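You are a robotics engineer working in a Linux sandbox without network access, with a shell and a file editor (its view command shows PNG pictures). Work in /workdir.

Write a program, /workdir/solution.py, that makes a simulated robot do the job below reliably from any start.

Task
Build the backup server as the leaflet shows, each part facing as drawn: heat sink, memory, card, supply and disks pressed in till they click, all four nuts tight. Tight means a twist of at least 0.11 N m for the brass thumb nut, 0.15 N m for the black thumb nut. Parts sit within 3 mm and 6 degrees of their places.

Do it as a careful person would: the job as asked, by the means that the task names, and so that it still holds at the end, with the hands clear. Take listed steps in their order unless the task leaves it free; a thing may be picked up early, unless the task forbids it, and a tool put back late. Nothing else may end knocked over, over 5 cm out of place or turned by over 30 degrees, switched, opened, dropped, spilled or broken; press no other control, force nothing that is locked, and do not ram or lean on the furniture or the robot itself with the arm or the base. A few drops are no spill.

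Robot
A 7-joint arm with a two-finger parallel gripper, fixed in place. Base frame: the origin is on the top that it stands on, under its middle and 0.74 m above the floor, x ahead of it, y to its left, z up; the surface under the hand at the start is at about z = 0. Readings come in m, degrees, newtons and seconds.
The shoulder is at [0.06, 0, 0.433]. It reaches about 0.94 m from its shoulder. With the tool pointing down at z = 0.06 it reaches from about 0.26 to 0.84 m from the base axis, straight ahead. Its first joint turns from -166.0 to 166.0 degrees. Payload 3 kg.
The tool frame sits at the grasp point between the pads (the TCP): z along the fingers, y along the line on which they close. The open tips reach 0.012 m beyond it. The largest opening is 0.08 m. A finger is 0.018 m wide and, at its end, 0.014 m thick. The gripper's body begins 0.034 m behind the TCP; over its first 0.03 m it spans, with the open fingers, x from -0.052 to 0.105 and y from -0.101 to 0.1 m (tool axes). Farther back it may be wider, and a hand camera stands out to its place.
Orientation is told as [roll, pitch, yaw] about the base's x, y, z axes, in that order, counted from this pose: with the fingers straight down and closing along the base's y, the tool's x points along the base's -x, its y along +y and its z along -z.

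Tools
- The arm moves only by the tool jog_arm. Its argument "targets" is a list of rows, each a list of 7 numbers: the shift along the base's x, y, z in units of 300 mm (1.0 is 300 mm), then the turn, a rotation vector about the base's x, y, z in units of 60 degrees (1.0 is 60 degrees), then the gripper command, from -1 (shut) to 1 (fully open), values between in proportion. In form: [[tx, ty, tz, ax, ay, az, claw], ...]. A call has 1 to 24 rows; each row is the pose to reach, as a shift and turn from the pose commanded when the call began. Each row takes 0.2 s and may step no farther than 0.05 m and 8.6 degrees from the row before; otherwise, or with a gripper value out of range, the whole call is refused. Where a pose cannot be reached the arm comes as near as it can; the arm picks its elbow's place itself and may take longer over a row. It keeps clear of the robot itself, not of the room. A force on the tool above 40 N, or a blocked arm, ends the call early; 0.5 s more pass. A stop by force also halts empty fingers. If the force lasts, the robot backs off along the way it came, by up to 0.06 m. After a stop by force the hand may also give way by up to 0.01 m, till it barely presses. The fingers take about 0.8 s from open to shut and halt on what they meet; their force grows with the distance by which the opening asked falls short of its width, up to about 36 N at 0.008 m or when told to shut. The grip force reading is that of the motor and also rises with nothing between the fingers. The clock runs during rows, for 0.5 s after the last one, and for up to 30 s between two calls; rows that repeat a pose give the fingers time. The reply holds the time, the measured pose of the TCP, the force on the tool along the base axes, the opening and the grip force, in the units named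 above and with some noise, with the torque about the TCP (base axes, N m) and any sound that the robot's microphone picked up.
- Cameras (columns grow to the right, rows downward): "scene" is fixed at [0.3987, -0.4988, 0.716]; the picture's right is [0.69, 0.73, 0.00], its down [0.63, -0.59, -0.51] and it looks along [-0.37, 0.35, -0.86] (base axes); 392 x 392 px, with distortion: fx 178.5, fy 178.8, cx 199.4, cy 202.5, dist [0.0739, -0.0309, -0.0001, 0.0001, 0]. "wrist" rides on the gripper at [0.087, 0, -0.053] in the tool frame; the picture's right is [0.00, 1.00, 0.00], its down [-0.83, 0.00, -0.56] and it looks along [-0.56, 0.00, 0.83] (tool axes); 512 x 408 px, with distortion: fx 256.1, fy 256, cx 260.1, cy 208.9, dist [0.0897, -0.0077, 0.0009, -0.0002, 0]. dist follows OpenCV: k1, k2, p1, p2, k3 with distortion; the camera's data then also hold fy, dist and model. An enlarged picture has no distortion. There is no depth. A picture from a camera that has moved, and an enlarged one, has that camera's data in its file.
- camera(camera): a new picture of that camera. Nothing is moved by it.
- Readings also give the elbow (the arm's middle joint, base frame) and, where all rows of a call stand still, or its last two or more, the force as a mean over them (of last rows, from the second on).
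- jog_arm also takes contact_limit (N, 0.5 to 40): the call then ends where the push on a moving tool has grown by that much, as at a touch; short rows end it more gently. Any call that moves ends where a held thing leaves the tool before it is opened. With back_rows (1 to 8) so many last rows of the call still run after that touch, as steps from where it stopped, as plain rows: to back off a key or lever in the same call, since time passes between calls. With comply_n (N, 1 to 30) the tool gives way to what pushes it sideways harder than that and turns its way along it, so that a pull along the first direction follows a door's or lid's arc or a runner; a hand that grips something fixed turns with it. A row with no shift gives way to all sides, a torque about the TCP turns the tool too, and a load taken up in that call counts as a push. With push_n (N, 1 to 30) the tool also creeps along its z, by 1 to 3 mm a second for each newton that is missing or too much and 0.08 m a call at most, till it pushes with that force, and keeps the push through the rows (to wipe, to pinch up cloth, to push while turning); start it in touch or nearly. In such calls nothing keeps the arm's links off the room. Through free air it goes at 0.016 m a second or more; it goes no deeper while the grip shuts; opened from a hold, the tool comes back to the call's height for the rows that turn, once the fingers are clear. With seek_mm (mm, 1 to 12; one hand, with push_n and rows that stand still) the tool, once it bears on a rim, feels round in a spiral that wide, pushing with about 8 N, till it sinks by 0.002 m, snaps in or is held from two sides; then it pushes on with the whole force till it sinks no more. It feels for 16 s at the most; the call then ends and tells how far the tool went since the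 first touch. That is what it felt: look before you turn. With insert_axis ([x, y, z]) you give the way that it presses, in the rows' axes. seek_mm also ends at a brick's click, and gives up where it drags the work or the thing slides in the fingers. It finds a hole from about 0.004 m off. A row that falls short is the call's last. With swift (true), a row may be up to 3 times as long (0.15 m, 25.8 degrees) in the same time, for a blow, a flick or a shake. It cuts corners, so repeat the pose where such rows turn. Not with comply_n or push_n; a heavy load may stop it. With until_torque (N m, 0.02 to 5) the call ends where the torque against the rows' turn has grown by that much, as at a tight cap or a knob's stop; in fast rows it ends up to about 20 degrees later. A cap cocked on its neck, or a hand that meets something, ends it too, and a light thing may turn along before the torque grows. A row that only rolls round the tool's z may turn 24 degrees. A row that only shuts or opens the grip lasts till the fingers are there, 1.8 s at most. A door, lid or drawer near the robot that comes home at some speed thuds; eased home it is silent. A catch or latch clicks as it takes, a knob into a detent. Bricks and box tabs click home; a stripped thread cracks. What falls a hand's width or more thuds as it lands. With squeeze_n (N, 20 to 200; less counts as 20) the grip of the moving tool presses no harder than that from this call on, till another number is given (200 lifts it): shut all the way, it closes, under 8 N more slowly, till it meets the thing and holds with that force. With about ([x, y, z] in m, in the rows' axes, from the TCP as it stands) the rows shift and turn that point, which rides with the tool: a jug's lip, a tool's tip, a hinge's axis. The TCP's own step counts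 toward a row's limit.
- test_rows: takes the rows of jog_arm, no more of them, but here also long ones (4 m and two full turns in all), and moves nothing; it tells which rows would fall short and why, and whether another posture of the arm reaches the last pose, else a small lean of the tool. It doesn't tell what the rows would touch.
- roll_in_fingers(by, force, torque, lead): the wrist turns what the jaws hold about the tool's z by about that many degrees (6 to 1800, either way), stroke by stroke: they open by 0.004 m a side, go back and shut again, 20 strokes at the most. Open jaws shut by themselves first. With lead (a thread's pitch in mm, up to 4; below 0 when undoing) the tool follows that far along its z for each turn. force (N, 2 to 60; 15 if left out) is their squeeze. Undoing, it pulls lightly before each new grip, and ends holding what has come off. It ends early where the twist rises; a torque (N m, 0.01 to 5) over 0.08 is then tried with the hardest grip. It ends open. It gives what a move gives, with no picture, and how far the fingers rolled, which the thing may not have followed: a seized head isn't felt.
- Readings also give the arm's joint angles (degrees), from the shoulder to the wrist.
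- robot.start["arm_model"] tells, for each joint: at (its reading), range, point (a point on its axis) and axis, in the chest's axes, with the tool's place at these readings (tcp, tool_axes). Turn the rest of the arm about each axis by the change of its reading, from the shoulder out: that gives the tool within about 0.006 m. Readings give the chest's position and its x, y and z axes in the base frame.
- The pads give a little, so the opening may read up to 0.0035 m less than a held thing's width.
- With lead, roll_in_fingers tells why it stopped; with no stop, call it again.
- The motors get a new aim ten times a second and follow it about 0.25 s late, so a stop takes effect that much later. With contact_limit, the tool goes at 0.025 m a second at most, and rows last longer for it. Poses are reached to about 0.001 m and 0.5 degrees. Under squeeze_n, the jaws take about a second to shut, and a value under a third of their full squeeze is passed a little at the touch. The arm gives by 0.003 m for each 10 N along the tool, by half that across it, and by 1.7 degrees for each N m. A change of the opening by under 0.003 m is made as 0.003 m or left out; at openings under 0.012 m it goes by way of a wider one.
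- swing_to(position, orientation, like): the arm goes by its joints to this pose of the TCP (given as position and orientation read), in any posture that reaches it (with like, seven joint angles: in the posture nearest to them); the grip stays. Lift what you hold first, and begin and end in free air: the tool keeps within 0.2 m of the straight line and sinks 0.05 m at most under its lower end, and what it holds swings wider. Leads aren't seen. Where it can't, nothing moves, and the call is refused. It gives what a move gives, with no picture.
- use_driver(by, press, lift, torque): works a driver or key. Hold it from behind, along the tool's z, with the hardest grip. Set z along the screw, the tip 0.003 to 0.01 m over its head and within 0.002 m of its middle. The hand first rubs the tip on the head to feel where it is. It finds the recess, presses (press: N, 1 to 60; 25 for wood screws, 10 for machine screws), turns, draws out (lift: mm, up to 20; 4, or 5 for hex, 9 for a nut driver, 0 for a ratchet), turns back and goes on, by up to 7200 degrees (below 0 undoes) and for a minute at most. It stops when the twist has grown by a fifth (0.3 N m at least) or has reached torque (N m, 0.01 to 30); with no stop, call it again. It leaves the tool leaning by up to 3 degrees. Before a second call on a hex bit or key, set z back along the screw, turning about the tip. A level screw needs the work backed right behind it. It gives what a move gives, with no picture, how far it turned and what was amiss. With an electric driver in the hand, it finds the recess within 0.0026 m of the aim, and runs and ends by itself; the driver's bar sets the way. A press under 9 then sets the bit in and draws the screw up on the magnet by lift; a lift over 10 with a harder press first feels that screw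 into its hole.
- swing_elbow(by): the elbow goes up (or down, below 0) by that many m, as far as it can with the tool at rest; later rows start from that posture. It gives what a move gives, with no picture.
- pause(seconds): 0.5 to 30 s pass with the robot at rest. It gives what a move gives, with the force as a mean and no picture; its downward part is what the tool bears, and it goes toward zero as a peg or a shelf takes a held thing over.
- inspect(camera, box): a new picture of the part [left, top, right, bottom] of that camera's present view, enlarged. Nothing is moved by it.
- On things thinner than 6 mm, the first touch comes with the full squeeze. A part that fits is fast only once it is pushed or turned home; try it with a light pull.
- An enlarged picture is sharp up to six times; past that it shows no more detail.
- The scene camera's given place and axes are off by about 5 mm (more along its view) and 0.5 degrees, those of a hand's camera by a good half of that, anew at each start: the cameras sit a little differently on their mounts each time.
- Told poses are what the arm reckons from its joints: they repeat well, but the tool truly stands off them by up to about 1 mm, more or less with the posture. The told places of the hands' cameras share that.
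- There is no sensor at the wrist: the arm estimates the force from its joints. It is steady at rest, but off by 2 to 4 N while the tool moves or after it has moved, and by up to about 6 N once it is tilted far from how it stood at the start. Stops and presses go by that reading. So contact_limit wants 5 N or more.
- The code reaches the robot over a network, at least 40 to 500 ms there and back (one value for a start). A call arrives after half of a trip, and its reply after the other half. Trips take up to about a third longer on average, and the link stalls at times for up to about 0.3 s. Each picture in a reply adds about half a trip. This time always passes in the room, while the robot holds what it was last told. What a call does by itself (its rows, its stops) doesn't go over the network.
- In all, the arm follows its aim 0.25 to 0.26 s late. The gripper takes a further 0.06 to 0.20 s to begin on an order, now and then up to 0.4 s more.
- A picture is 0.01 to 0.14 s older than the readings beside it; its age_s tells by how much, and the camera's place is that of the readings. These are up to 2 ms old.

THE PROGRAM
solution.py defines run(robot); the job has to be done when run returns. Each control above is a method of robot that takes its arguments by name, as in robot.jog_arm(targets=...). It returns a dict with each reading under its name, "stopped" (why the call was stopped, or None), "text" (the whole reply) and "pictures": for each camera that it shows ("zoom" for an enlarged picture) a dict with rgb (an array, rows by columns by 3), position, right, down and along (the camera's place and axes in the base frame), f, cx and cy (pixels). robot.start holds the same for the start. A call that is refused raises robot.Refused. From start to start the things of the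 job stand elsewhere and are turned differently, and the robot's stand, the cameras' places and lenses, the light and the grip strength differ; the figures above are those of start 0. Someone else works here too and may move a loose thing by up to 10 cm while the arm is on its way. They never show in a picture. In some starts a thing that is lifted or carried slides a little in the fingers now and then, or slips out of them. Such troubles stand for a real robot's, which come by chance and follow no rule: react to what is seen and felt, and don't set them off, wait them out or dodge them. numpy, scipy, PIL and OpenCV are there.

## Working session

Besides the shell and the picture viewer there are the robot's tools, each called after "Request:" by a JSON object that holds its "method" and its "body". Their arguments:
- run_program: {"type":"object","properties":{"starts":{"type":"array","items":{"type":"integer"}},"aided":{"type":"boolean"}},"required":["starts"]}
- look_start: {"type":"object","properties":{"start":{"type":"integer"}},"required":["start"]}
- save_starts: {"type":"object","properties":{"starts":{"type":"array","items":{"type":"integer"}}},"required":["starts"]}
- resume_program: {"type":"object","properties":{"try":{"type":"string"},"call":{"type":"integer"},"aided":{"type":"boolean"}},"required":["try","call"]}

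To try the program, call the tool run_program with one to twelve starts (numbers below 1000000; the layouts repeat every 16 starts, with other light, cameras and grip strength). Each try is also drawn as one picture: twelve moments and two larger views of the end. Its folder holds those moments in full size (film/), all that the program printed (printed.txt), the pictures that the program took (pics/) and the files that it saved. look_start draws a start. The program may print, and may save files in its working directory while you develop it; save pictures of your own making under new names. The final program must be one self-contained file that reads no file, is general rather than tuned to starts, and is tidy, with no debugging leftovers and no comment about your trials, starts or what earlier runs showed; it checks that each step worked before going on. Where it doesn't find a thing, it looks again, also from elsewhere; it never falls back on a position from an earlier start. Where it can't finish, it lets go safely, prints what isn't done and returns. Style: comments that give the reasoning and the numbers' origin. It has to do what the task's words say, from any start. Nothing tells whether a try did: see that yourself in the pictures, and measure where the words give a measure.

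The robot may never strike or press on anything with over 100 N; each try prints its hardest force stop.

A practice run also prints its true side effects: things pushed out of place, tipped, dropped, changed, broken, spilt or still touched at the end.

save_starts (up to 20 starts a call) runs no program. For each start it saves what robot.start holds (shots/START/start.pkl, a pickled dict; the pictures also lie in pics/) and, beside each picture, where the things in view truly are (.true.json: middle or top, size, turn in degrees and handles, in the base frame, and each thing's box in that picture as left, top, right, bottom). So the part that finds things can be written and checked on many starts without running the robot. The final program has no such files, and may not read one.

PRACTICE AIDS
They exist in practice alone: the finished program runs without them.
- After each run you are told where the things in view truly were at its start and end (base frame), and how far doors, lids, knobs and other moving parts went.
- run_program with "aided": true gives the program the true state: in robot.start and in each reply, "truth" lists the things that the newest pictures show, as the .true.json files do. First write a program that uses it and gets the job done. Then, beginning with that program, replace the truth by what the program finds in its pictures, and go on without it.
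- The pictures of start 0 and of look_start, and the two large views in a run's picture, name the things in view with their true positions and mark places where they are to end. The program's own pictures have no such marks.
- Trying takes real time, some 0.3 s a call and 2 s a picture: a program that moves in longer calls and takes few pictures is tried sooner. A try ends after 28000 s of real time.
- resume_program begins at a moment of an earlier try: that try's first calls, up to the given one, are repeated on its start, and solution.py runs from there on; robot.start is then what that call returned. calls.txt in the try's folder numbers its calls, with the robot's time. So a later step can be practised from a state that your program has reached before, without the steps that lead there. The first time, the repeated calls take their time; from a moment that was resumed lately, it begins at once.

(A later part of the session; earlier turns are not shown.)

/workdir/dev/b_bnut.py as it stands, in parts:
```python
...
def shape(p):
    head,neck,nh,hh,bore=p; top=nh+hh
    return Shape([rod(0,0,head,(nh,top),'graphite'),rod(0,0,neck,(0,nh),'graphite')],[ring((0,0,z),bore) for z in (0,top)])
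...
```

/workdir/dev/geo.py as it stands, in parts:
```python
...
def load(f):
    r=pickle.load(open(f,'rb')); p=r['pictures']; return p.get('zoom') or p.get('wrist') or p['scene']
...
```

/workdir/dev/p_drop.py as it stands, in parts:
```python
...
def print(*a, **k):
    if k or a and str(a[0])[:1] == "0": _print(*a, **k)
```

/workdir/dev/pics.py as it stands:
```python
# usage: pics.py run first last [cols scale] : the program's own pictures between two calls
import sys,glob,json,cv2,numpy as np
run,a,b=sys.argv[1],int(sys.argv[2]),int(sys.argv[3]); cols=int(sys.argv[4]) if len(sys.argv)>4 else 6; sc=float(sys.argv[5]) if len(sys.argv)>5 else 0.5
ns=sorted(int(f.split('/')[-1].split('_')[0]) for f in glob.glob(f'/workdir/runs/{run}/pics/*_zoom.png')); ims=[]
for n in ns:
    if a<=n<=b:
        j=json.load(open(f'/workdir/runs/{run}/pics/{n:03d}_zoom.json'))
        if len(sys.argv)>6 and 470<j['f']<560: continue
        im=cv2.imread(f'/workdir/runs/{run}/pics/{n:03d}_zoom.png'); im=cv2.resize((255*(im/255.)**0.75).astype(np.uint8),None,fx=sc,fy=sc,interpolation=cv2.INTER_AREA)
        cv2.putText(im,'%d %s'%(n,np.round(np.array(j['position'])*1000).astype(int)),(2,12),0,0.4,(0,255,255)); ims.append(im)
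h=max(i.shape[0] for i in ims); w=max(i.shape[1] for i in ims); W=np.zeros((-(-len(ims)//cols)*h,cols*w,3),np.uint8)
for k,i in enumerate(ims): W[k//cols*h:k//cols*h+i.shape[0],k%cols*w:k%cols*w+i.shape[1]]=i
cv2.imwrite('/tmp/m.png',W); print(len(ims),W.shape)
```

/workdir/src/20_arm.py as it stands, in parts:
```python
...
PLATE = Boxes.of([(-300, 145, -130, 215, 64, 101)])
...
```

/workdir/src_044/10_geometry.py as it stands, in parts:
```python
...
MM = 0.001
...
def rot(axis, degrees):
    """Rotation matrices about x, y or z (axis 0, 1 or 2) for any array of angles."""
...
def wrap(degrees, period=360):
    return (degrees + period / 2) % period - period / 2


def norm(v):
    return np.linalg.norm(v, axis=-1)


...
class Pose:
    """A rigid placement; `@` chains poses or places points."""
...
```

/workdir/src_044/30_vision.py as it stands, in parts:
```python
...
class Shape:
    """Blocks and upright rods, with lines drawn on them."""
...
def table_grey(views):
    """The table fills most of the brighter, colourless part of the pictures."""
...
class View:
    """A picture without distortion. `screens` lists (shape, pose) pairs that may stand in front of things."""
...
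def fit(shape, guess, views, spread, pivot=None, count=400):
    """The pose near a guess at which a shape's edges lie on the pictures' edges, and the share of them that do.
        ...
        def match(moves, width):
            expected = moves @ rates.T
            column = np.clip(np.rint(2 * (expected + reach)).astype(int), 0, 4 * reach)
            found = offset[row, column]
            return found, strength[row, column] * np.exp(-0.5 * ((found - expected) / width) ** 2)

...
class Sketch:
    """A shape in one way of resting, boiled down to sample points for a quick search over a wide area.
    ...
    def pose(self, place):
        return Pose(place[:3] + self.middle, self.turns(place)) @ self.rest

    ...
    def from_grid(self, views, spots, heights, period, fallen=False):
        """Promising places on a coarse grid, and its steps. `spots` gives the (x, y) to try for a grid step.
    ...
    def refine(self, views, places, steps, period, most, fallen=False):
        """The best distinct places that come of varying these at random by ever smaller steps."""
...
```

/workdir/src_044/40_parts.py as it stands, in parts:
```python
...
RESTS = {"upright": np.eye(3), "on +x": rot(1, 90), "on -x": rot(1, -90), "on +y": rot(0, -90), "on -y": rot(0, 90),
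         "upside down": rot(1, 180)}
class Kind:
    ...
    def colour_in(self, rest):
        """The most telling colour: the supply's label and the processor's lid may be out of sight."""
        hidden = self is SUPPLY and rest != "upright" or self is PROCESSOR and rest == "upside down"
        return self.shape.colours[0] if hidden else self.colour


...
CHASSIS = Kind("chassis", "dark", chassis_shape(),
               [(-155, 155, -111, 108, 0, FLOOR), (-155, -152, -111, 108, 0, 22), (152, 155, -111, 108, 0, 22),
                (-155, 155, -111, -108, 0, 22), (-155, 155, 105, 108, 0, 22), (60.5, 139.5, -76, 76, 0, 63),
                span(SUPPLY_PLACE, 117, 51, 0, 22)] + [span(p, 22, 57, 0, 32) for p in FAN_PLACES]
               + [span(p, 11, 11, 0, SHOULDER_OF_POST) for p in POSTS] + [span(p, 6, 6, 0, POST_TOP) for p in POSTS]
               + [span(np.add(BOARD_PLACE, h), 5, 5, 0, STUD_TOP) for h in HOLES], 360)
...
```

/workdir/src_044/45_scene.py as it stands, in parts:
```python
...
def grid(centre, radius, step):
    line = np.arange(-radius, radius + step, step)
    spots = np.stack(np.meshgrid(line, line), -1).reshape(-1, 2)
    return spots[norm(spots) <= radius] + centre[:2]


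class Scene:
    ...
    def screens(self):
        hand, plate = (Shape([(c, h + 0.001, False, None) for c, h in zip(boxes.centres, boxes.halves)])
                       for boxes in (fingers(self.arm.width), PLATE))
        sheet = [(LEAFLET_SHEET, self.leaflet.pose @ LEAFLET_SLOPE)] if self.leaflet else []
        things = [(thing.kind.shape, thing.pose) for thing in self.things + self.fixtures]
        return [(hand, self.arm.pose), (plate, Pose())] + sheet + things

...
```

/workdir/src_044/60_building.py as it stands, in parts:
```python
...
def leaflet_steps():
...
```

View /tmp/m.png

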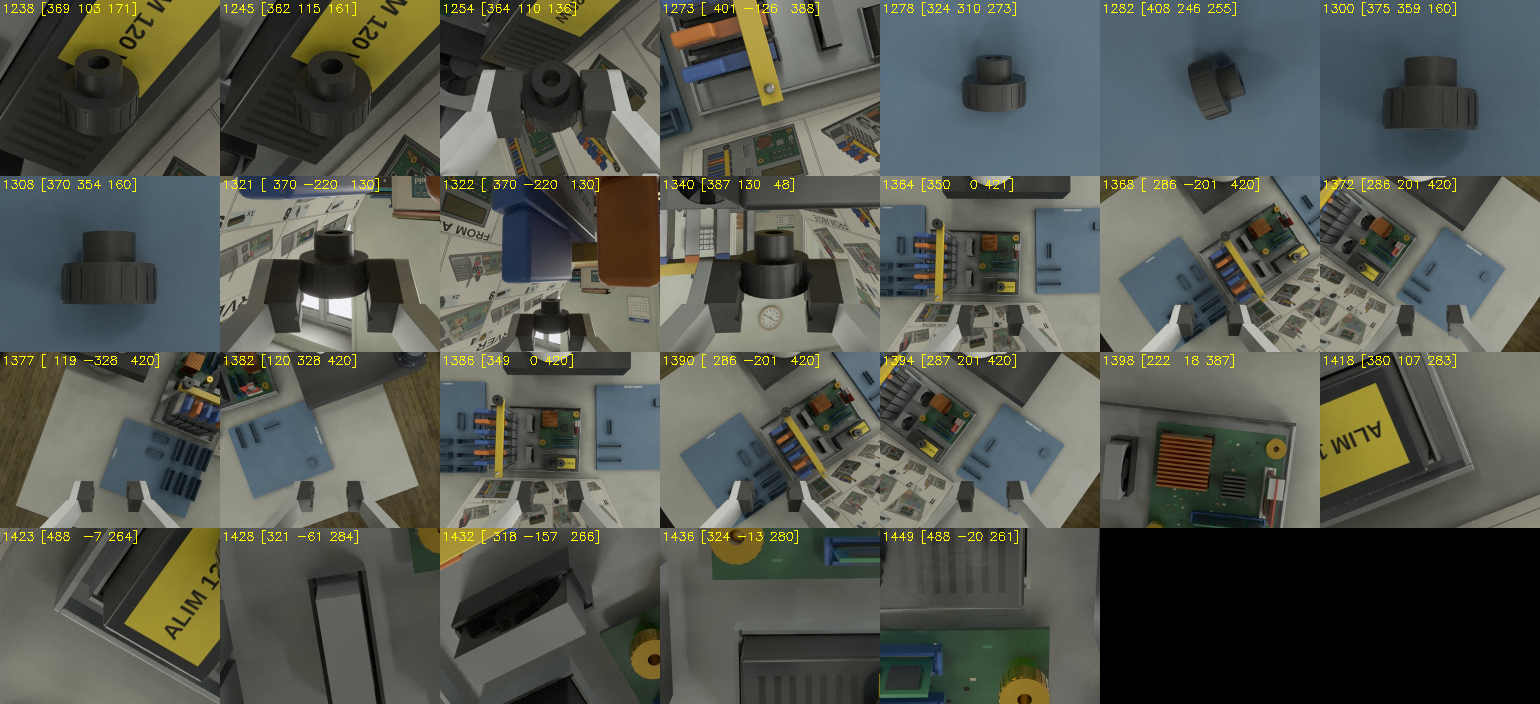

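```bash
cd /workdir && python3 dev/pics.py 044_start107 1130 1256 7 0.43 x && cp /tmp/m.png /tmp/m1.png; ls runs/044_start93/pics | sed 's/_.*//' | sort -n | uniq | tail -75 | tr '\n' ' '; echo; ls runs/043_start91/pics | sed 's/_.*//' | sort -n | uniq | tail -75 | tr '\n' ' '; grep -c . runs/042_start75/log.txt; grep -n "checkpoint 1[6-9]" runs/042_start7[57]/log.txt; cat runs/042_start7[57]/printed.txt
```

```text
15 (528, 1540, 3)
1268 1280 1286 1315 1316 1322 1338 1361 1362 1368 1397 1398 1439 1440 1471 1472 1480 1494 1499 1503 1509 1523 1528 1532 1539 1544 1559 1572 1578 1599 1604 1605 1606 1607 1611 1612 1613 1614 1618 1622 1629 1634 1642 1658 1675 1676 1688 1709 1710 1751 1752 1778 1779 1783 1784 1785 1786 1787 1788 1789 1790 1791 1792 1793 1794 1798 1799 1800 1801 1802 1803 1804 1805 1806 1807 
2831 2832 2833 2837 2838 2839 2840 2844 2845 2846 2847 2852 2856 2860 2861 2862 2863 2891 2892 2893 2894 2908 2909 2910 2911 2915 2916 2917 2918 2931 2932 2933 2934 2939 2940 2941 2942 2956 2973 2989 2999 3014 3027 3028 3036 3042 3043 3082 3083 3124 3125 3135 3136 3140 3141 3142 3143 3144 3145 3146 3147 3148 3149 3150 3151 3155 3156 3157 3158 3159 3160 3161 3162 3163 3164 689
runs/042_start75/log.txt:477:== checkpoint 16 943 cpu 264.94 t 1528.60 MB 401
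runs/042_start75/log.txt:496:== checkpoint 17 985 cpu 270.30 t 1577.50 MB 401
runs/042_start75/log.txt:546:== checkpoint 18 1097 cpu 277.13 t 1842.00 MB 401
runs/042_start75/log.txt:668:== checkpoint 19 1433 cpu 535.57 t 2534.30 MB 401
runs/042_start77/log.txt:573:== checkpoint 16 1311 cpu 416.42 t 2792.10 MB 404
runs/042_start77/log.txt:588:== checkpoint 17 1352 cpu 422.18 t 2858.40 MB 404
runs/042_start77/log.txt:651:== checkpoint 18 1518 cpu 488.99 t 3292.70 MB 404
runs/042_start77/log.txt:729:== checkpoint 19 1725 cpu 636.05 t 3867.50 MB 404
heat sink: the heat sink is no longer where it was
black thumb nut: the black thumb nut had to be taken out of a tight spot
black thumb nut: the chassis is not seen where it was
The server is built.
brass thumb nut: the brass thumb nut is no longer where it was
orange disk: the part slipped out of the fingers
The server is built.
```

View /tmp/m1.png

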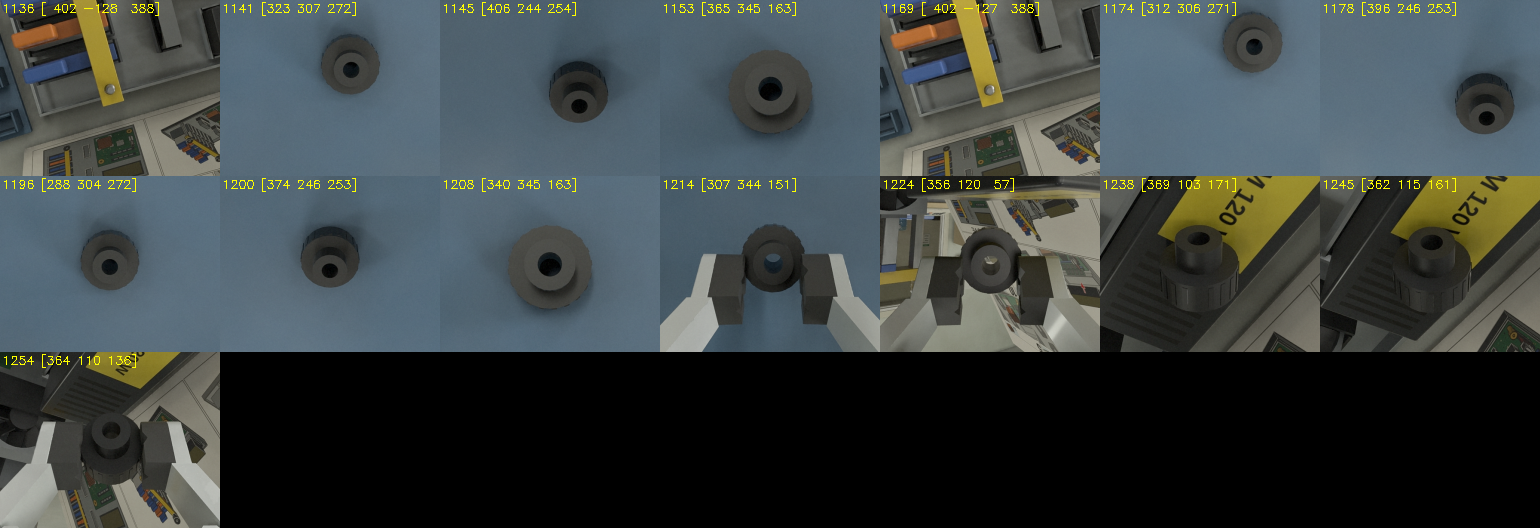

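```bash
cd /workdir && sed -n 259,332p src/45_scene.py; grep -n -A14 "^class Kind" src/40_parts.py; grep -n -B1 -A6 "BLACK_NUT = \|^RESTS" src/40_parts.py
```

```text
                  if other is not thing and not (is_seated and other.kind in (CHASSIS, BOARD))]
        return thing.lowest > -0.006 and not any(map(thing.overlaps, others))

    def likelihood(self, thing):
        """Whether a part can lie like this: 0 inside something else, 1 if its middle is over what it touches.
        Between these is a part that seems to hang in the air, for it may lie on something unknown."""
        if not self.has_room(thing) or thing.gap_to(self.obstacles(thing)) > 0.02:
            return 0
        points = thing.hull.lattice(0.004)
        touching = points[self.obstacles(thing).distances(points) < 0.004, :2].astype(np.float32)
        middle = tuple(thing.middle[:2])
        is_borne = len(touching) and cv2.pointPolygonTest(cv2.convexHull(touching), middle, True) > -0.004
        return 1 if is_borne else 0.85

    def levels(self, thing):
        """The heights at which a loose part may rest: table, mat or stand, or the top of something below it."""
        if thing.level is not None:
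            return [thing.level]
        others = Boxes.join([other.hull for other in self.things + self.fixtures if other is not thing])
        offsets = np.einsum("kji,kj->ki", others.axes, (thing.middle - others.centres) * [1, 1, 0])
        tops = others.centres[:, 2] + (abs(others.axes[:, 2]) * others.halves).sum(1)
        below = (abs(offsets) < others.halves + 0.003).all(1) & (abs(tops - thing.lowest) < 0.012)
        return np.unique(np.round([0, MAT] + [STAND] * (thing.kind is PROCESSOR) + list(tops[below]), 4))

    def shifted_fits(self, kind, pose, views):
        """Long edges, and rows of chips or fins, fit fairly well when shifted lengthwise; so such shifts are tried."""
        for axis, length in zip(np.eye(3), kind.shape.high - kind.shape.low):
            if length <= 0.028 or abs(pose.R[2] @ axis) >= 0.7:
                continue
            for shift, side in itertools.product(np.arange(0.008, max(0.3 * length, 0.02), 0.01), SIDES):
                other, sureness = self.measure(kind, pose @ Pose(side * shift * axis), views,
                                               np.r_[0.5 + 3 * axis, [0.5] * 3])
                if abs((pose.inv @ other).t @ axis) > 0.003:
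                    yield sureness - 0.02, other

    def examine(self, thing, views):
        """Corrects a loose part's pose from close pictures; returns how sure that is."""
        kind, found, levels = thing.kind, [], self.levels(thing)
        guesses = [thing.pose] + [thing.pose @ at(0, 0, 0, 180)] * (kind.period == 360)
        for guess in guesses:
            for spread, doubt in (((4, 4, 5, 12, 12, 6), 0.14), ((2.5, 2.5, 3, 2, 2, 3), 0.1)):
                free, sureness = self.measure(kind, guess, views, spread)
                found.append((sureness - doubt / len(views) ** 2, sureness, free))
            # One picture tells distance and slant poorly. If the part may well lie flat at a known level, it does.
            for start, level in itertools.product((guess, free), levels):
                flat, upright = Thing(kind, start).flattened()
                sight = flat.middle - views[-1].camera.t
                spread = np.r_[np.where(upright, 0.2, 2), np.where(upright, 2.5, 0.05)]
                pose, sureness = self.measure(kind, flat.pose.shifted(sight * (level - flat.lowest) / sight[2]),
                                              views, spread)
                found.append((sureness, sureness, pose))
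        _, sureness, pose = max(found, key=lambda entry: entry[0])
        sureness, pose = max([(sureness, pose), *self.shifted_fits(kind, pose, views)], key=lambda entry: entry[0])
        LOG("  examine", [view.name for view in views], kind.name, [round(float(f[1]), 2) for f in found], pose.t / MM, round(pose.yaw), round(pose.tilt, 1))
        if len(views) > 1:  # pictures from several postures agree only to about 0.5 mm
            sureness = np.mean([self.measure(kind, pose, [view], [0.5] * 6)[1] for view in views])
        if kind is FAN:  # it looks the same on each of its four rims
            pose = max((nudged(pose, Pose(kind.shape.middle), np.r_[0, 0, 0, turn * X]) for turn in (0, 90, 180, 270)),
                       key=lambda option: round(3 * option.R[2, 2]))
        if kind.period == 0:  # a round part's spin is free: on its side its y is taken to be level, else it is kept
            on_side = abs(pose.R[2, 2]) < 0.85
            pose = pose @ at(0, 0, 0, math.degrees(math.atan2(pose.R[2, 1], pose.R[2, 0])) if on_side
                             else -(thing.pose.inv @ pose).yaw)
        if sureness > SEEN:
            thing.pose = pose
        return sureness

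    def refresh(self, thing):
        """Measures a loose part anew from close by; returns whether it is still about there."""
        view = self.close_up(thing.pose @ thing.kind.shape.corners, 0.012, thing)
        if thing.views and self.examine(thing, thing.views + [view]) > SEEN:
            if self.measure(thing.kind, thing.pose, [view], [0.3] * 6)[1] > SEEN:  # the older pictures still hold
                return True
        return self.examine(thing, [view]) > SEEN
79:class Kind:
80-    """A sort of part: its looks, its bulk, the turn after which it is the same again, and how many the kit has."""
81-
82-    def __init__(self, name, colour, shape, hull, period, count=1):
83-        self.name, self.colour, self.shape, self.hull = name, colour, shape, Boxes.of(hull)
84-        self.period, self.count = period, count
85-        # Nuts are round, and they come lying any way up.
86-        self.rests = ["upright", "on +x", "upside down"] if period == 0 else list(RESTS)
87-        self.usual_rests = self.rests if period == 0 else ["upright"]
88-
89-    def rest_at(self, pose):
90-        """The way of resting that a pose comes nearest to."""
91-        return max(RESTS, key=lambda rest: RESTS[rest][2] @ pose.R[2])
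92-
93-    def colour_in(self, rest):
74-
75:RESTS = {"upright": np.eye(3), "on +x": rot(1, 90), "on -x": rot(1, -90), "on +y": rot(0, -90), "on -y": rot(0, 90),
76-         "upside down": rot(1, 180)}
77-
78-
79-class Kind:
80-    """A sort of part: its looks, its bulk, the turn after which it is the same again, and how many the kit has."""
81-
--
141-           [span(MIDDLE, 16, 202, 0, 10)], 180)
142:BLACK_NUT = Kind("black thumb nut", "graphite", nut_shape(24, 14, 8.1, 6.6, "graphite"),
143-                 [span(MIDDLE, 22, 22, 8, 18), span(MIDDLE, 14, 14, 0, 8)], 0, 2)
144-
145-
146-def fixture(length, width, z, is_pocket=False):
147-    """A mat, or a stand or pocket on one."""
148-    solids, rim = pockets([MIDDLE], length, width, z, "mat")
```

```bash
cd /workdir && sed -n 546,640p runs/042_start75/log.txt | grep -v "settle\|^    0 \|edges" | cut -c1-190; python3 dev/pics.py 044_start107 1070 1135 6 0.5 x; sed -n 95,169p src/40_parts.py | grep -n -A12 "def nut_shape"; grep -n -A10 "def nut_shape" src/40_parts.py
```

```text
== checkpoint 18 1097 cpu 277.13 t 1842.00 MB 401
STEP 19 black thumb nut
choose black thumb nut 3.33 cost 1.80 width 24.00 lean 0 yaw 0 3874
swing [ -90.   11.   65.  158.  149.  -20. -174.] 6
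  examine ['v172'] black thumb nut [0.7, 0.7, 0.69, 0.24, 0.68, 0.24] [  84.33 -391.06   18.64] -179 180.00
pick black thumb nut off plan [-1.2  -0.11  0.62] [-0.03 -0.    0.  ]
  gripped 21.50 [-0.33 -0.44  0.46]
  rough v173 [0.77, 0.77, 0.77, 0.77, 0.76, 0.76, 0.77, 0.77, 0.77, 0.77, 0.76, 0.76, 0.77, 0.76, 0.76, 0.77, 0.76, 0.77, 0.76, 0.75, 0.76, 0.76, 0.76, 0.76] [ 0.46 -0.38 -0.49] [ 0.02  0.18
  load v174 0.76 [-0.52 -0.07 -0.01] [ 0.1  -0.05  0.04]
  depth 0.58 1.67
  lowered [0.47 0.69 0.76] [ 0.  -1.7 -1.5]
choose black thumb nut 2.36 cost 2.84 width 24.00 lean -38 yaw -60 16819
  examine ['v175'] black thumb nut [0.6, 0.6, 0.59, 0.6] [361.46 345.09  26.58] -179 180.00
pick black thumb nut off plan [-1.45 -0.39 -0.63] [-0.02  0.28  0.  ]
  gripped 20.50 [ 0.25 -0.45  0.42]
  rough v176 [0.63, 0.63, 0.63, 0.12, 0.14, 0.14, 0.17, 0.13, 0.17, 0.65, 0.18, 0.62, 0.63, 0.64, 0.65, 0.64, 0.65, 0.64, 0.18, 0.16, 0.63, 0.15, 0.12, 0.16] [ 0.24 -0.46  0.19] [ 0.18 -0.09
swing [115.  70. -49. 158.  61.  12.  70.] 0
  load v177 0.63 [-1.28 -0.07  0.64] [ 0.07 -0.03 -0.11]
  depth 0.65 1.67
  lowered [-0.49  0.58  1.51] [-1.3 -2.6 -1.3]
choose black thumb nut 4.14 cost 1.80 width 24.00 lean -90 yaw -60 2023
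  examine ['v178'] black thumb nut [0.65, 0.65, 0.65, 0.65] [408.19  36.66  59.66] -60 90.00
pick black thumb nut off plan [  2.18  -0.19 -15.46] [-89.33 155.95  -0.21]
choose black thumb nut 3.63 cost 2.23 width 24.41 lean -83 yaw -60 2887
  examine ['v179'] black thumb nut [0.65, 0.65, 0.65, 0.65] [408.5   36.7   59.94] 121 90.00
pick black thumb nut off plan [0.28 0.02 0.28] [ 0.    0.   -0.33]
  gripped 21.50 [ 0.22 -0.84 -0.11]
  rough v180 [0.57, 0.57, 0.57, 0.23, 0.25, 0.15, 0.16, 0.19, 0.15, 0.2, 0.18, 0.19, 0.57, 0.57, 0.58, 0.18, 0.19, 0.16, 0.17, 0.2, 0.15, 0.19, 0.2, 0.16] [0.05 0.4  0.32] [-0.09  0.02 -0.41
TROUBLE 1193 the black thumb nut had to be taken out of a tight spot
  examine ['v181', 'v182'] black thumb nut [0.57, 0.58, 0.34, 0.57, 0.35, 0.56] [354.23 337.09  19.02] 43 90.00
  closer v181 2 0.60 0.56 [361. 343.  19.] -137 90
  examine ['v181', 'v182'] black thumb nut [0.57, 0.56, 0.33, 0.56, 0.35, 0.56] [354.24 337.07  19.01] 43 90.00
  closer v181 2 0.61 0.56 [361. 343.  19.] -137 90
  examine ['v181', 'v182'] black thumb nut [0.58, 0.59, 0.33, 0.58, 0.33, 0.57] [354.34 336.96  19.06] -137 90.00
  closer v181 2 0.61 0.57 [361. 343.  19.] -137 90
choose black thumb nut 3.28 cost 1.82 width 22.50 lean -48 yaw 58 3189
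  examine ['v181', 'v182', 'v207'] black thumb nut [0.42, 0.43, 0.25, 0.41, 0.26, 0.41] [354.25 337.1   19.07] -170 89.60
  examine ['v207'] black thumb nut [0.63, 0.62, 0.37, 0.55, 0.37, 0.55] [357.33 337.1   18.99] -25 90.00
pick black thumb nut off plan [ 3.    0.14 -0.07] [-0.02  0.02 -0.01]
  gripped 21.80 [0.63 0.43 0.04]
  load v208 0.74 [-0.19  0.    0.64] [-0.01  0.03 -0.02]
  depth 0.18 1.66
  base v209 0.24 0.00 [2.91 1.3  1.58] [ 0.01 -0.03 -0.11]
TROUBLE 1267 the chassis is not seen where it was
swing [  23.   26.  -59.  148.   82.   72. -161.] 5
  load v210 0.39 [0.76 0.26 0.66] [ 0.42 -2.77  0.15]
  slid 0.66 [0.59 0.29 0.38] [-0.24 -7.   -0.27]
  slid 0.66 [0.58 0.29 0.38] [-0.27 -7.02 -0.31]
  slid 0.66 [0.59 0.29 0.38] [-0.28 -7.01 -0.25]
  slid 0.66 [0.56 0.28 0.38] [-0.27 -7.04 -0.3 ]
  depth 1.58 1.68
  lowered [ 0.35 -0.19 -0.36] [-2.7 -3.4 -1.4]
swing [  17.    4.   17.  152.  -58.   67. -204.] 6
chassis [np.float64(0.3), np.float64(0.2), np.float64(0.21)]
chassis [np.float64(0.25), np.float64(0.24), np.float64(0.21)]
chassis [np.float64(0.48), np.float64(0.24), np.float64(0.26)]
choose black thumb nut 5.96 cost 0.00 width 22.50 lean 0 yaw 28 36
  examine ['v214'] black thumb nut [0.72, 0.71, 0.69, 0.69] [412.61  26.5   48.83] 102 0.00
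pick black thumb nut off plan [ 1.23 -1.75  0.6 ] [ 0.09 -0.06 -0.  ]
  gripped 21.50 [ 0.2  -0.3   0.07]
  load v215 0.71 [-0.2  -0.3  -0.29] [-0.24 -0.01 -0.05]
  depth 0.19 1.67
  base v216 0.61 0.61 [ 0.3  -0.21 -0.41] [ 0.12 -0.2   0.16]
  lowered [0.57 0.24 6.26] [ 1.4 -0.4 -0.4]
  seated v217 0.74 [ 0.64 -0.62  0.24] [ 0.31  0.12 -0.02]
turning 4.74 cost 0.00 lean 0 yaw 28 room 42.00
  base v218 0.63 0.63 [0.16 0.46 0.28] [0.06 0.11 0.06]
  nut v219 0.75 [0.13 0.21 6.04]
5 (205, 1536, 3)
69:def nut_shape(head, neck, neck_height, bore, colour):
70-    top = neck_height + 10
71-    return Shape([rod(0, 0, head, (neck_height, top), colour), rod(0, 0, neck, (0, neck_height), colour)],
72-                 [ring((0, 0, z), bore) for z in (0, top)])
73-
74-
75-RESTS = {"upright": np.eye(3), "on +x": rot(1, 90), "on -x": rot(1, -90), "on +y": rot(0, -90), "on -y": rot(0, 90),
76-         "upside down": rot(1, 180)}
77-
78-
79-class Kind:
```

View /tmp/m.png

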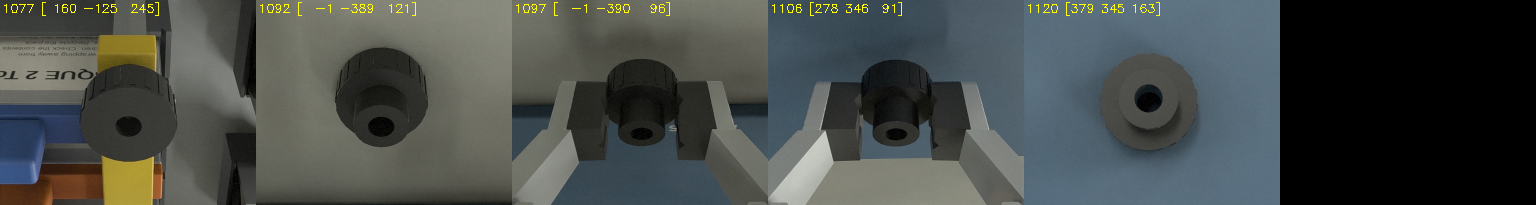

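```bash
cd /workdir && export OPENBLAS_NUM_THREADS=1 && python3 - <<'EOF'
import glob,re,collections,numpy as np
by=collections.defaultdict(list); rev=[]
for f in glob.glob('runs/04[012]_*/log.txt'):
    lean=None; L=open(f).read().split('\n')
    for i,l in enumerate(L):
        m=re.match(r'(choose (.*?) [\d.-]+|turning [\d.-]+) cost .* lean (-?\d+)',l)
        if m: lean=(int(m[3]),m[2] or 'turn')
        m=re.match(r'  base v\d+ ([\d.]+) ([\d.]+)',l)
        if m:
            v=max(float(m[1]),float(m[2]))
            if 'review' in L[i+1]: rev.append(v)
            elif lean and lean[0]<-10: by[lean].append(v)
for k in sorted(by): print(k,len(by[k]),min(by[k]),np.median(by[k]))
print('from above',np.percentile(rev,[0,10,50,100]))
EOF
sed -n 1,75p src/30_vision.py | grep -n -A32 "^class View"; grep -n -A48 "^def fit" src/30_vision.py; cat runs/044_start107/pics/1364_zoom.json
```

```text
(-60, 'black thumb nut') 1 0.66 0.66
(-48, 'black thumb nut') 2 0.24 0.385
(-32, 'brass thumb nut') 1 0.75 0.75
(-32, 'turn') 21 0.62 0.71
(-28, 'card') 1 0.67 0.67
(-24, 'heat sink') 1 0.61 0.61
(-20, 'black thumb nut') 2 0.64 0.7
(-20, 'brass thumb nut') 1 0.68 0.68
(-20, 'heat sink') 1 0.68 0.68
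(-20, 'mainboard') 1 0.62 0.62
(-20, 'processor') 1 0.58 0.58
(-20, 'turn') 9 0.63 0.7
(-16, 'black thumb nut') 1 0.73 0.73
(-16, 'processor') 7 0.62 0.68
(-16, 'turn') 8 0.63 0.74
(-12, 'black thumb nut') 2 0.52 0.645
(-12, 'fan') 2 0.7 0.705
(-12, 'heat sink') 3 0.65 0.72
(-12, 'processor') 1 0.68 0.68
(-12, 'turn') 4 0.56 0.565
from above [0.58  0.61  0.705 0.84 ]
302:def fit(shape, guess, views, spread, pivot=None, count=400):
303-    """The pose near a guess at which a shape's edges lie on the pictures' edges, and the share of them that do.
304-
305-    `spread` tells how far the guess may be off (one sigma): mm along and degrees about the pivot's axes.
306-    """
307-    spread = np.array(spread, float) * [MM, MM, MM, 1, 1, 1]
308-    pivot = pivot or Pose(shape.middle)
309-    random = np.random.default_rng(0)
310-    change, share = np.zeros(6), 0.0  # in units of the spread
311-    for scatter, tries, widths in ((1, 600, (4, 3, 2, 1.5, 1)), (0.2, 60, (2, 1.5, 1, 0.8)), (0, 1, (1, 0.8, 0.8))):
312-        pose = nudged(guess, pivot, change * spread)
313-        steps = [nudged(guess, pivot, (change + 0.01 * e) * spread) for e in np.eye(6)]
314-        samples = []
315-        for view in views:
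316-            points, tangents = along(*view.edge_samples(shape, pose, count // len(views)))
317-            if len(points):
318-                pixels, normals = view.project(pose @ points), view.normals(pose @ points, tangents @ pose.R.T)
319-                rates = np.stack([((view.project(p @ points) - pixels) * normals).sum(1) / 0.01 for p in steps], 1)
320-                samples.append((view, pixels, normals, rates))
321-        if sum(len(s[1]) for s in samples) < 12:
322-            return guess, 0.0
323-        rates = np.concatenate([s[3] for s in samples])
324-        reach = int(np.clip(3 * scatter * np.percentile(norm(rates), 80), 0, 70)) + 4
325-        offset, strength = map(np.concatenate, zip(*(v.nearest_edges(p, n, reach) for v, p, n, _ in samples)))
326-        row = np.arange(len(rates))
327-        products = (rates[:, :, None] * rates[:, None]).reshape(-1, 36)
328-        # The few short edges across a long part tell as much about its place as the many along it.
329-        balance = np.concatenate([(n @ np.linalg.inv(n.T @ n / len(n) + 0.1 * np.eye(2)) * n).sum(1)
330-                                  for _, _, n, _ in samples])
331-
332-        def match(moves, width):
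333-            expected = moves @ rates.T
334-            column = np.clip(np.rint(2 * (expected + reach)).astype(int), 0, 4 * reach)
335-            found = offset[row, column]
336-            return found, strength[row, column] * np.exp(-0.5 * ((found - expected) / width) ** 2)
337-
338-        # Thin walls give many parallel edges to lock on wrongly, so many starts compete and the worse half drops out.
339-        moves = random.normal(0, 1, (tries, 6)) * scatter * np.linspace(0, 1.5, tries)[:, None] ** 0.5
340-        trust = 150 / max(len(rates), 60)  # neighbouring samples err together: all count as some 40 at half a pixel
341-        for width in widths:
342-            for _ in range(2):
343-                found, weight = match(moves, width)
344-                weight = weight * trust / width ** 2
345-                moves = np.linalg.solve((weight @ products).reshape(-1, 6, 6) + np.eye(6),
346-                                        ((weight * found) @ rates - change)[..., None])[..., 0]
347-            shares = match(moves, min(width, 1.5))[1] @ balance / balance.sum()
348-            order = np.argsort(0.004 * norm(change + moves) ** 2 - shares)[:len(moves) // 2 + 1]
349-            moves, share = moves[order], shares[order[0]]
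350-        change = change + moves[0]
{"position": [0.3495, -0.0004, 0.4206], "right": [0.0027, 1.0, 0.0063], "down": [1.0, -0.0027, -0.0001], "along": [-0.0001, 0.0063, -1.0], "f": 269.7, "cx": 259.3, "cy": 209.6, "age_s": 0.128}
```

```bash
cd /workdir && export OPENBLAS_NUM_THREADS=1 && grep -n -A30 "^class View" src/30_vision.py; cat > dev/t_refind.py <<'EOF'
exec(open('/workdir/dev/lib.py').read())
true=Pose([0.336,-0.056,0],rot(2,-92))@Pose(-CHASSIS.shape.middle*[1,1,0])
def built(ch):
    bd=ch@leaflet_steps()[0].seat
    return [(s.kind.shape,(ch if s.base is CHASSIS else bd)@s.seat) for s in leaflet_steps()[:-1]]
def pic(n):
    j=json.load(open(f'/workdir/runs/044_start107/pics/{n}_zoom.json')); j['rgb']=cv2.imread(f'/workdir/runs/044_start107/pics/{n}_zoom.png')[:,:,::-1].copy(); return j
sk=Sketch(CHASSIS.shape,CHASSIS.colour_in('upright'),RESTS['upright'])
for ns in ((1364,1368,1372),(1386,1390,1394)):
    views=[]
    for n in ns:
        views.append(View(pic(n),Pose(),[(Shape([(c,h,False,None) for c,h in zip(PLATE.centres,PLATE.halves)]),Pose())])); w=table_grey(views[:1])
        for v in views: v.white=w
        seeds=sk.from_grid(views,lambda step: grid(np.array([0.3,0]),0.3,step),[0],360)
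        guesses=[sk.pose(p) for p in sk.refine(views,*seeds,360,8)]+[true]
        v=views[-1]; base=v.screens[:1]; line_=[]
        for g in guesses:
            v.screens=base; p,a=fit(CHASSIS.shape,g,[v],(4,4,3,0.4,0.4,1))
            v.screens=base+built(g); p2,b=fit(CHASSIS.shape,g,[v],(4,4,3,0.4,0.4,1)); v.screens=base
            line_.append('%.2f/%.2f@%d,%d'%(a,b,norm(p2.t-true.t)/MM,wrap(p2.yaw-true.yaw)))
        print(n,*line_)
EOF
python3 dev/t_refind.py
```

```text
126:class View:
127-    """A picture without distortion. `screens` lists (shape, pose) pairs that may stand in front of things."""
128-
129-    def __init__(self, picture, mount, screens=(), white=None):
130-        axes = Rotation.from_matrix(np.array([picture[name] for name in ("right", "down", "along")]).T).as_matrix()
131-        self.told = Pose(picture["position"], axes)
132-        self.camera = self.told @ mount
133-        self.f, self.centre = picture["f"], np.array([picture["cx"], picture["cy"]]) - 0.2
134-        self.rgb = picture["rgb"]
135-        self.size = np.array(self.rgb.shape[1::-1])
136-        self.screens, self.white, self.maps = list(screens), white, {}
137-        # The tensor sums squared slopes over the colours.
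138-        du, dv = (cv2.Scharr(self.tone(), -1, *order) / 32 for order in ((1, 0), (0, 1)))
139-        self.tensor = np.stack([(du * du).sum(2), (du * dv).sum(2), (dv * dv).sum(2)], 2)
140-        grain = np.sqrt(np.percentile(self.tensor[..., 0] + self.tensor[..., 2], 30))
141-        self.faint = 0.004 + 2 * grain  # an edge of this slope counts half
142-
143-    def tone(self):
144-        """The smoothed picture, to a power that lifts the edges between the many dark faces."""
145-        return cv2.GaussianBlur(((self.rgb.astype(np.float32) + 8) / 263) ** 0.6, (0, 0), 0.7)
146-
147-    def project(self, points):
148-        local = (points - self.camera.t) @ self.camera.R
149-        return local[..., :2] / np.maximum(local[..., 2:], 0.01) * self.f + self.centre
150-
151-    def shows(self, pixels, margin=3):
152-        return ((pixels >= margin) & (pixels <= self.size - 1 - margin)).all(-1)
153-
154-    def slope(self, tensor, normals):
155-        """The picture's slope across an edge with this normal, less what runs the other way."""
156-        u, v = normals[..., 0], normals[..., 1]
1364 0.31/0.36@4,-179 0.23/0.22@161,-87 0.20/0.21@46,87 0.26/0.30@116,-171 0.29/0.31@63,0 0.23/0.22@187,-91 0.22/0.21@155,-121 0.50/0.63@5,0
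1368 0.31/0.35@2,179 0.27/0.28@168,-85 0.21/0.25@84,88 0.24/0.25@42,89 0.29/0.28@111,-172 0.19/0.20@144,-104 0.20/0.27@73,-83 0.49/0.62@4,0
1372 0.29/0.33@28,172 0.26/0.29@172,-85 0.26/0.27@175,-97 0.55/0.62@5,0 0.23/0.32@70,-82 0.22/0.19@104,86 0.30/0.34@60,89 0.23/0.26@112,-160 0.55/0.62@5,0
1386 0.33/0.33@4,179 0.26/0.27@118,-170 0.20/0.23@43,91 0.20/0.21@187,-92 0.23/0.23@166,-86 0.20/0.20@105,82 0.21/0.23@100,-4 0.21/0.19@153,-120 0.53/0.64@5,0
1390 0.29/0.34@2,178 0.27/0.27@167,-85 0.19/0.18@143,-106 0.27/0.27@113,-171 0.20/0.21@94,82 0.24/0.27@61,91 0.24/0.30@66,-86 0.46/0.60@4,0
1394 0.28/0.31@170,-83 0.54/0.60@5,0 0.25/0.30@115,-171 0.35/0.35@7,176 0.26/0.27@175,-99 0.28/0.27@76,93 0.53/0.61@5,0
```

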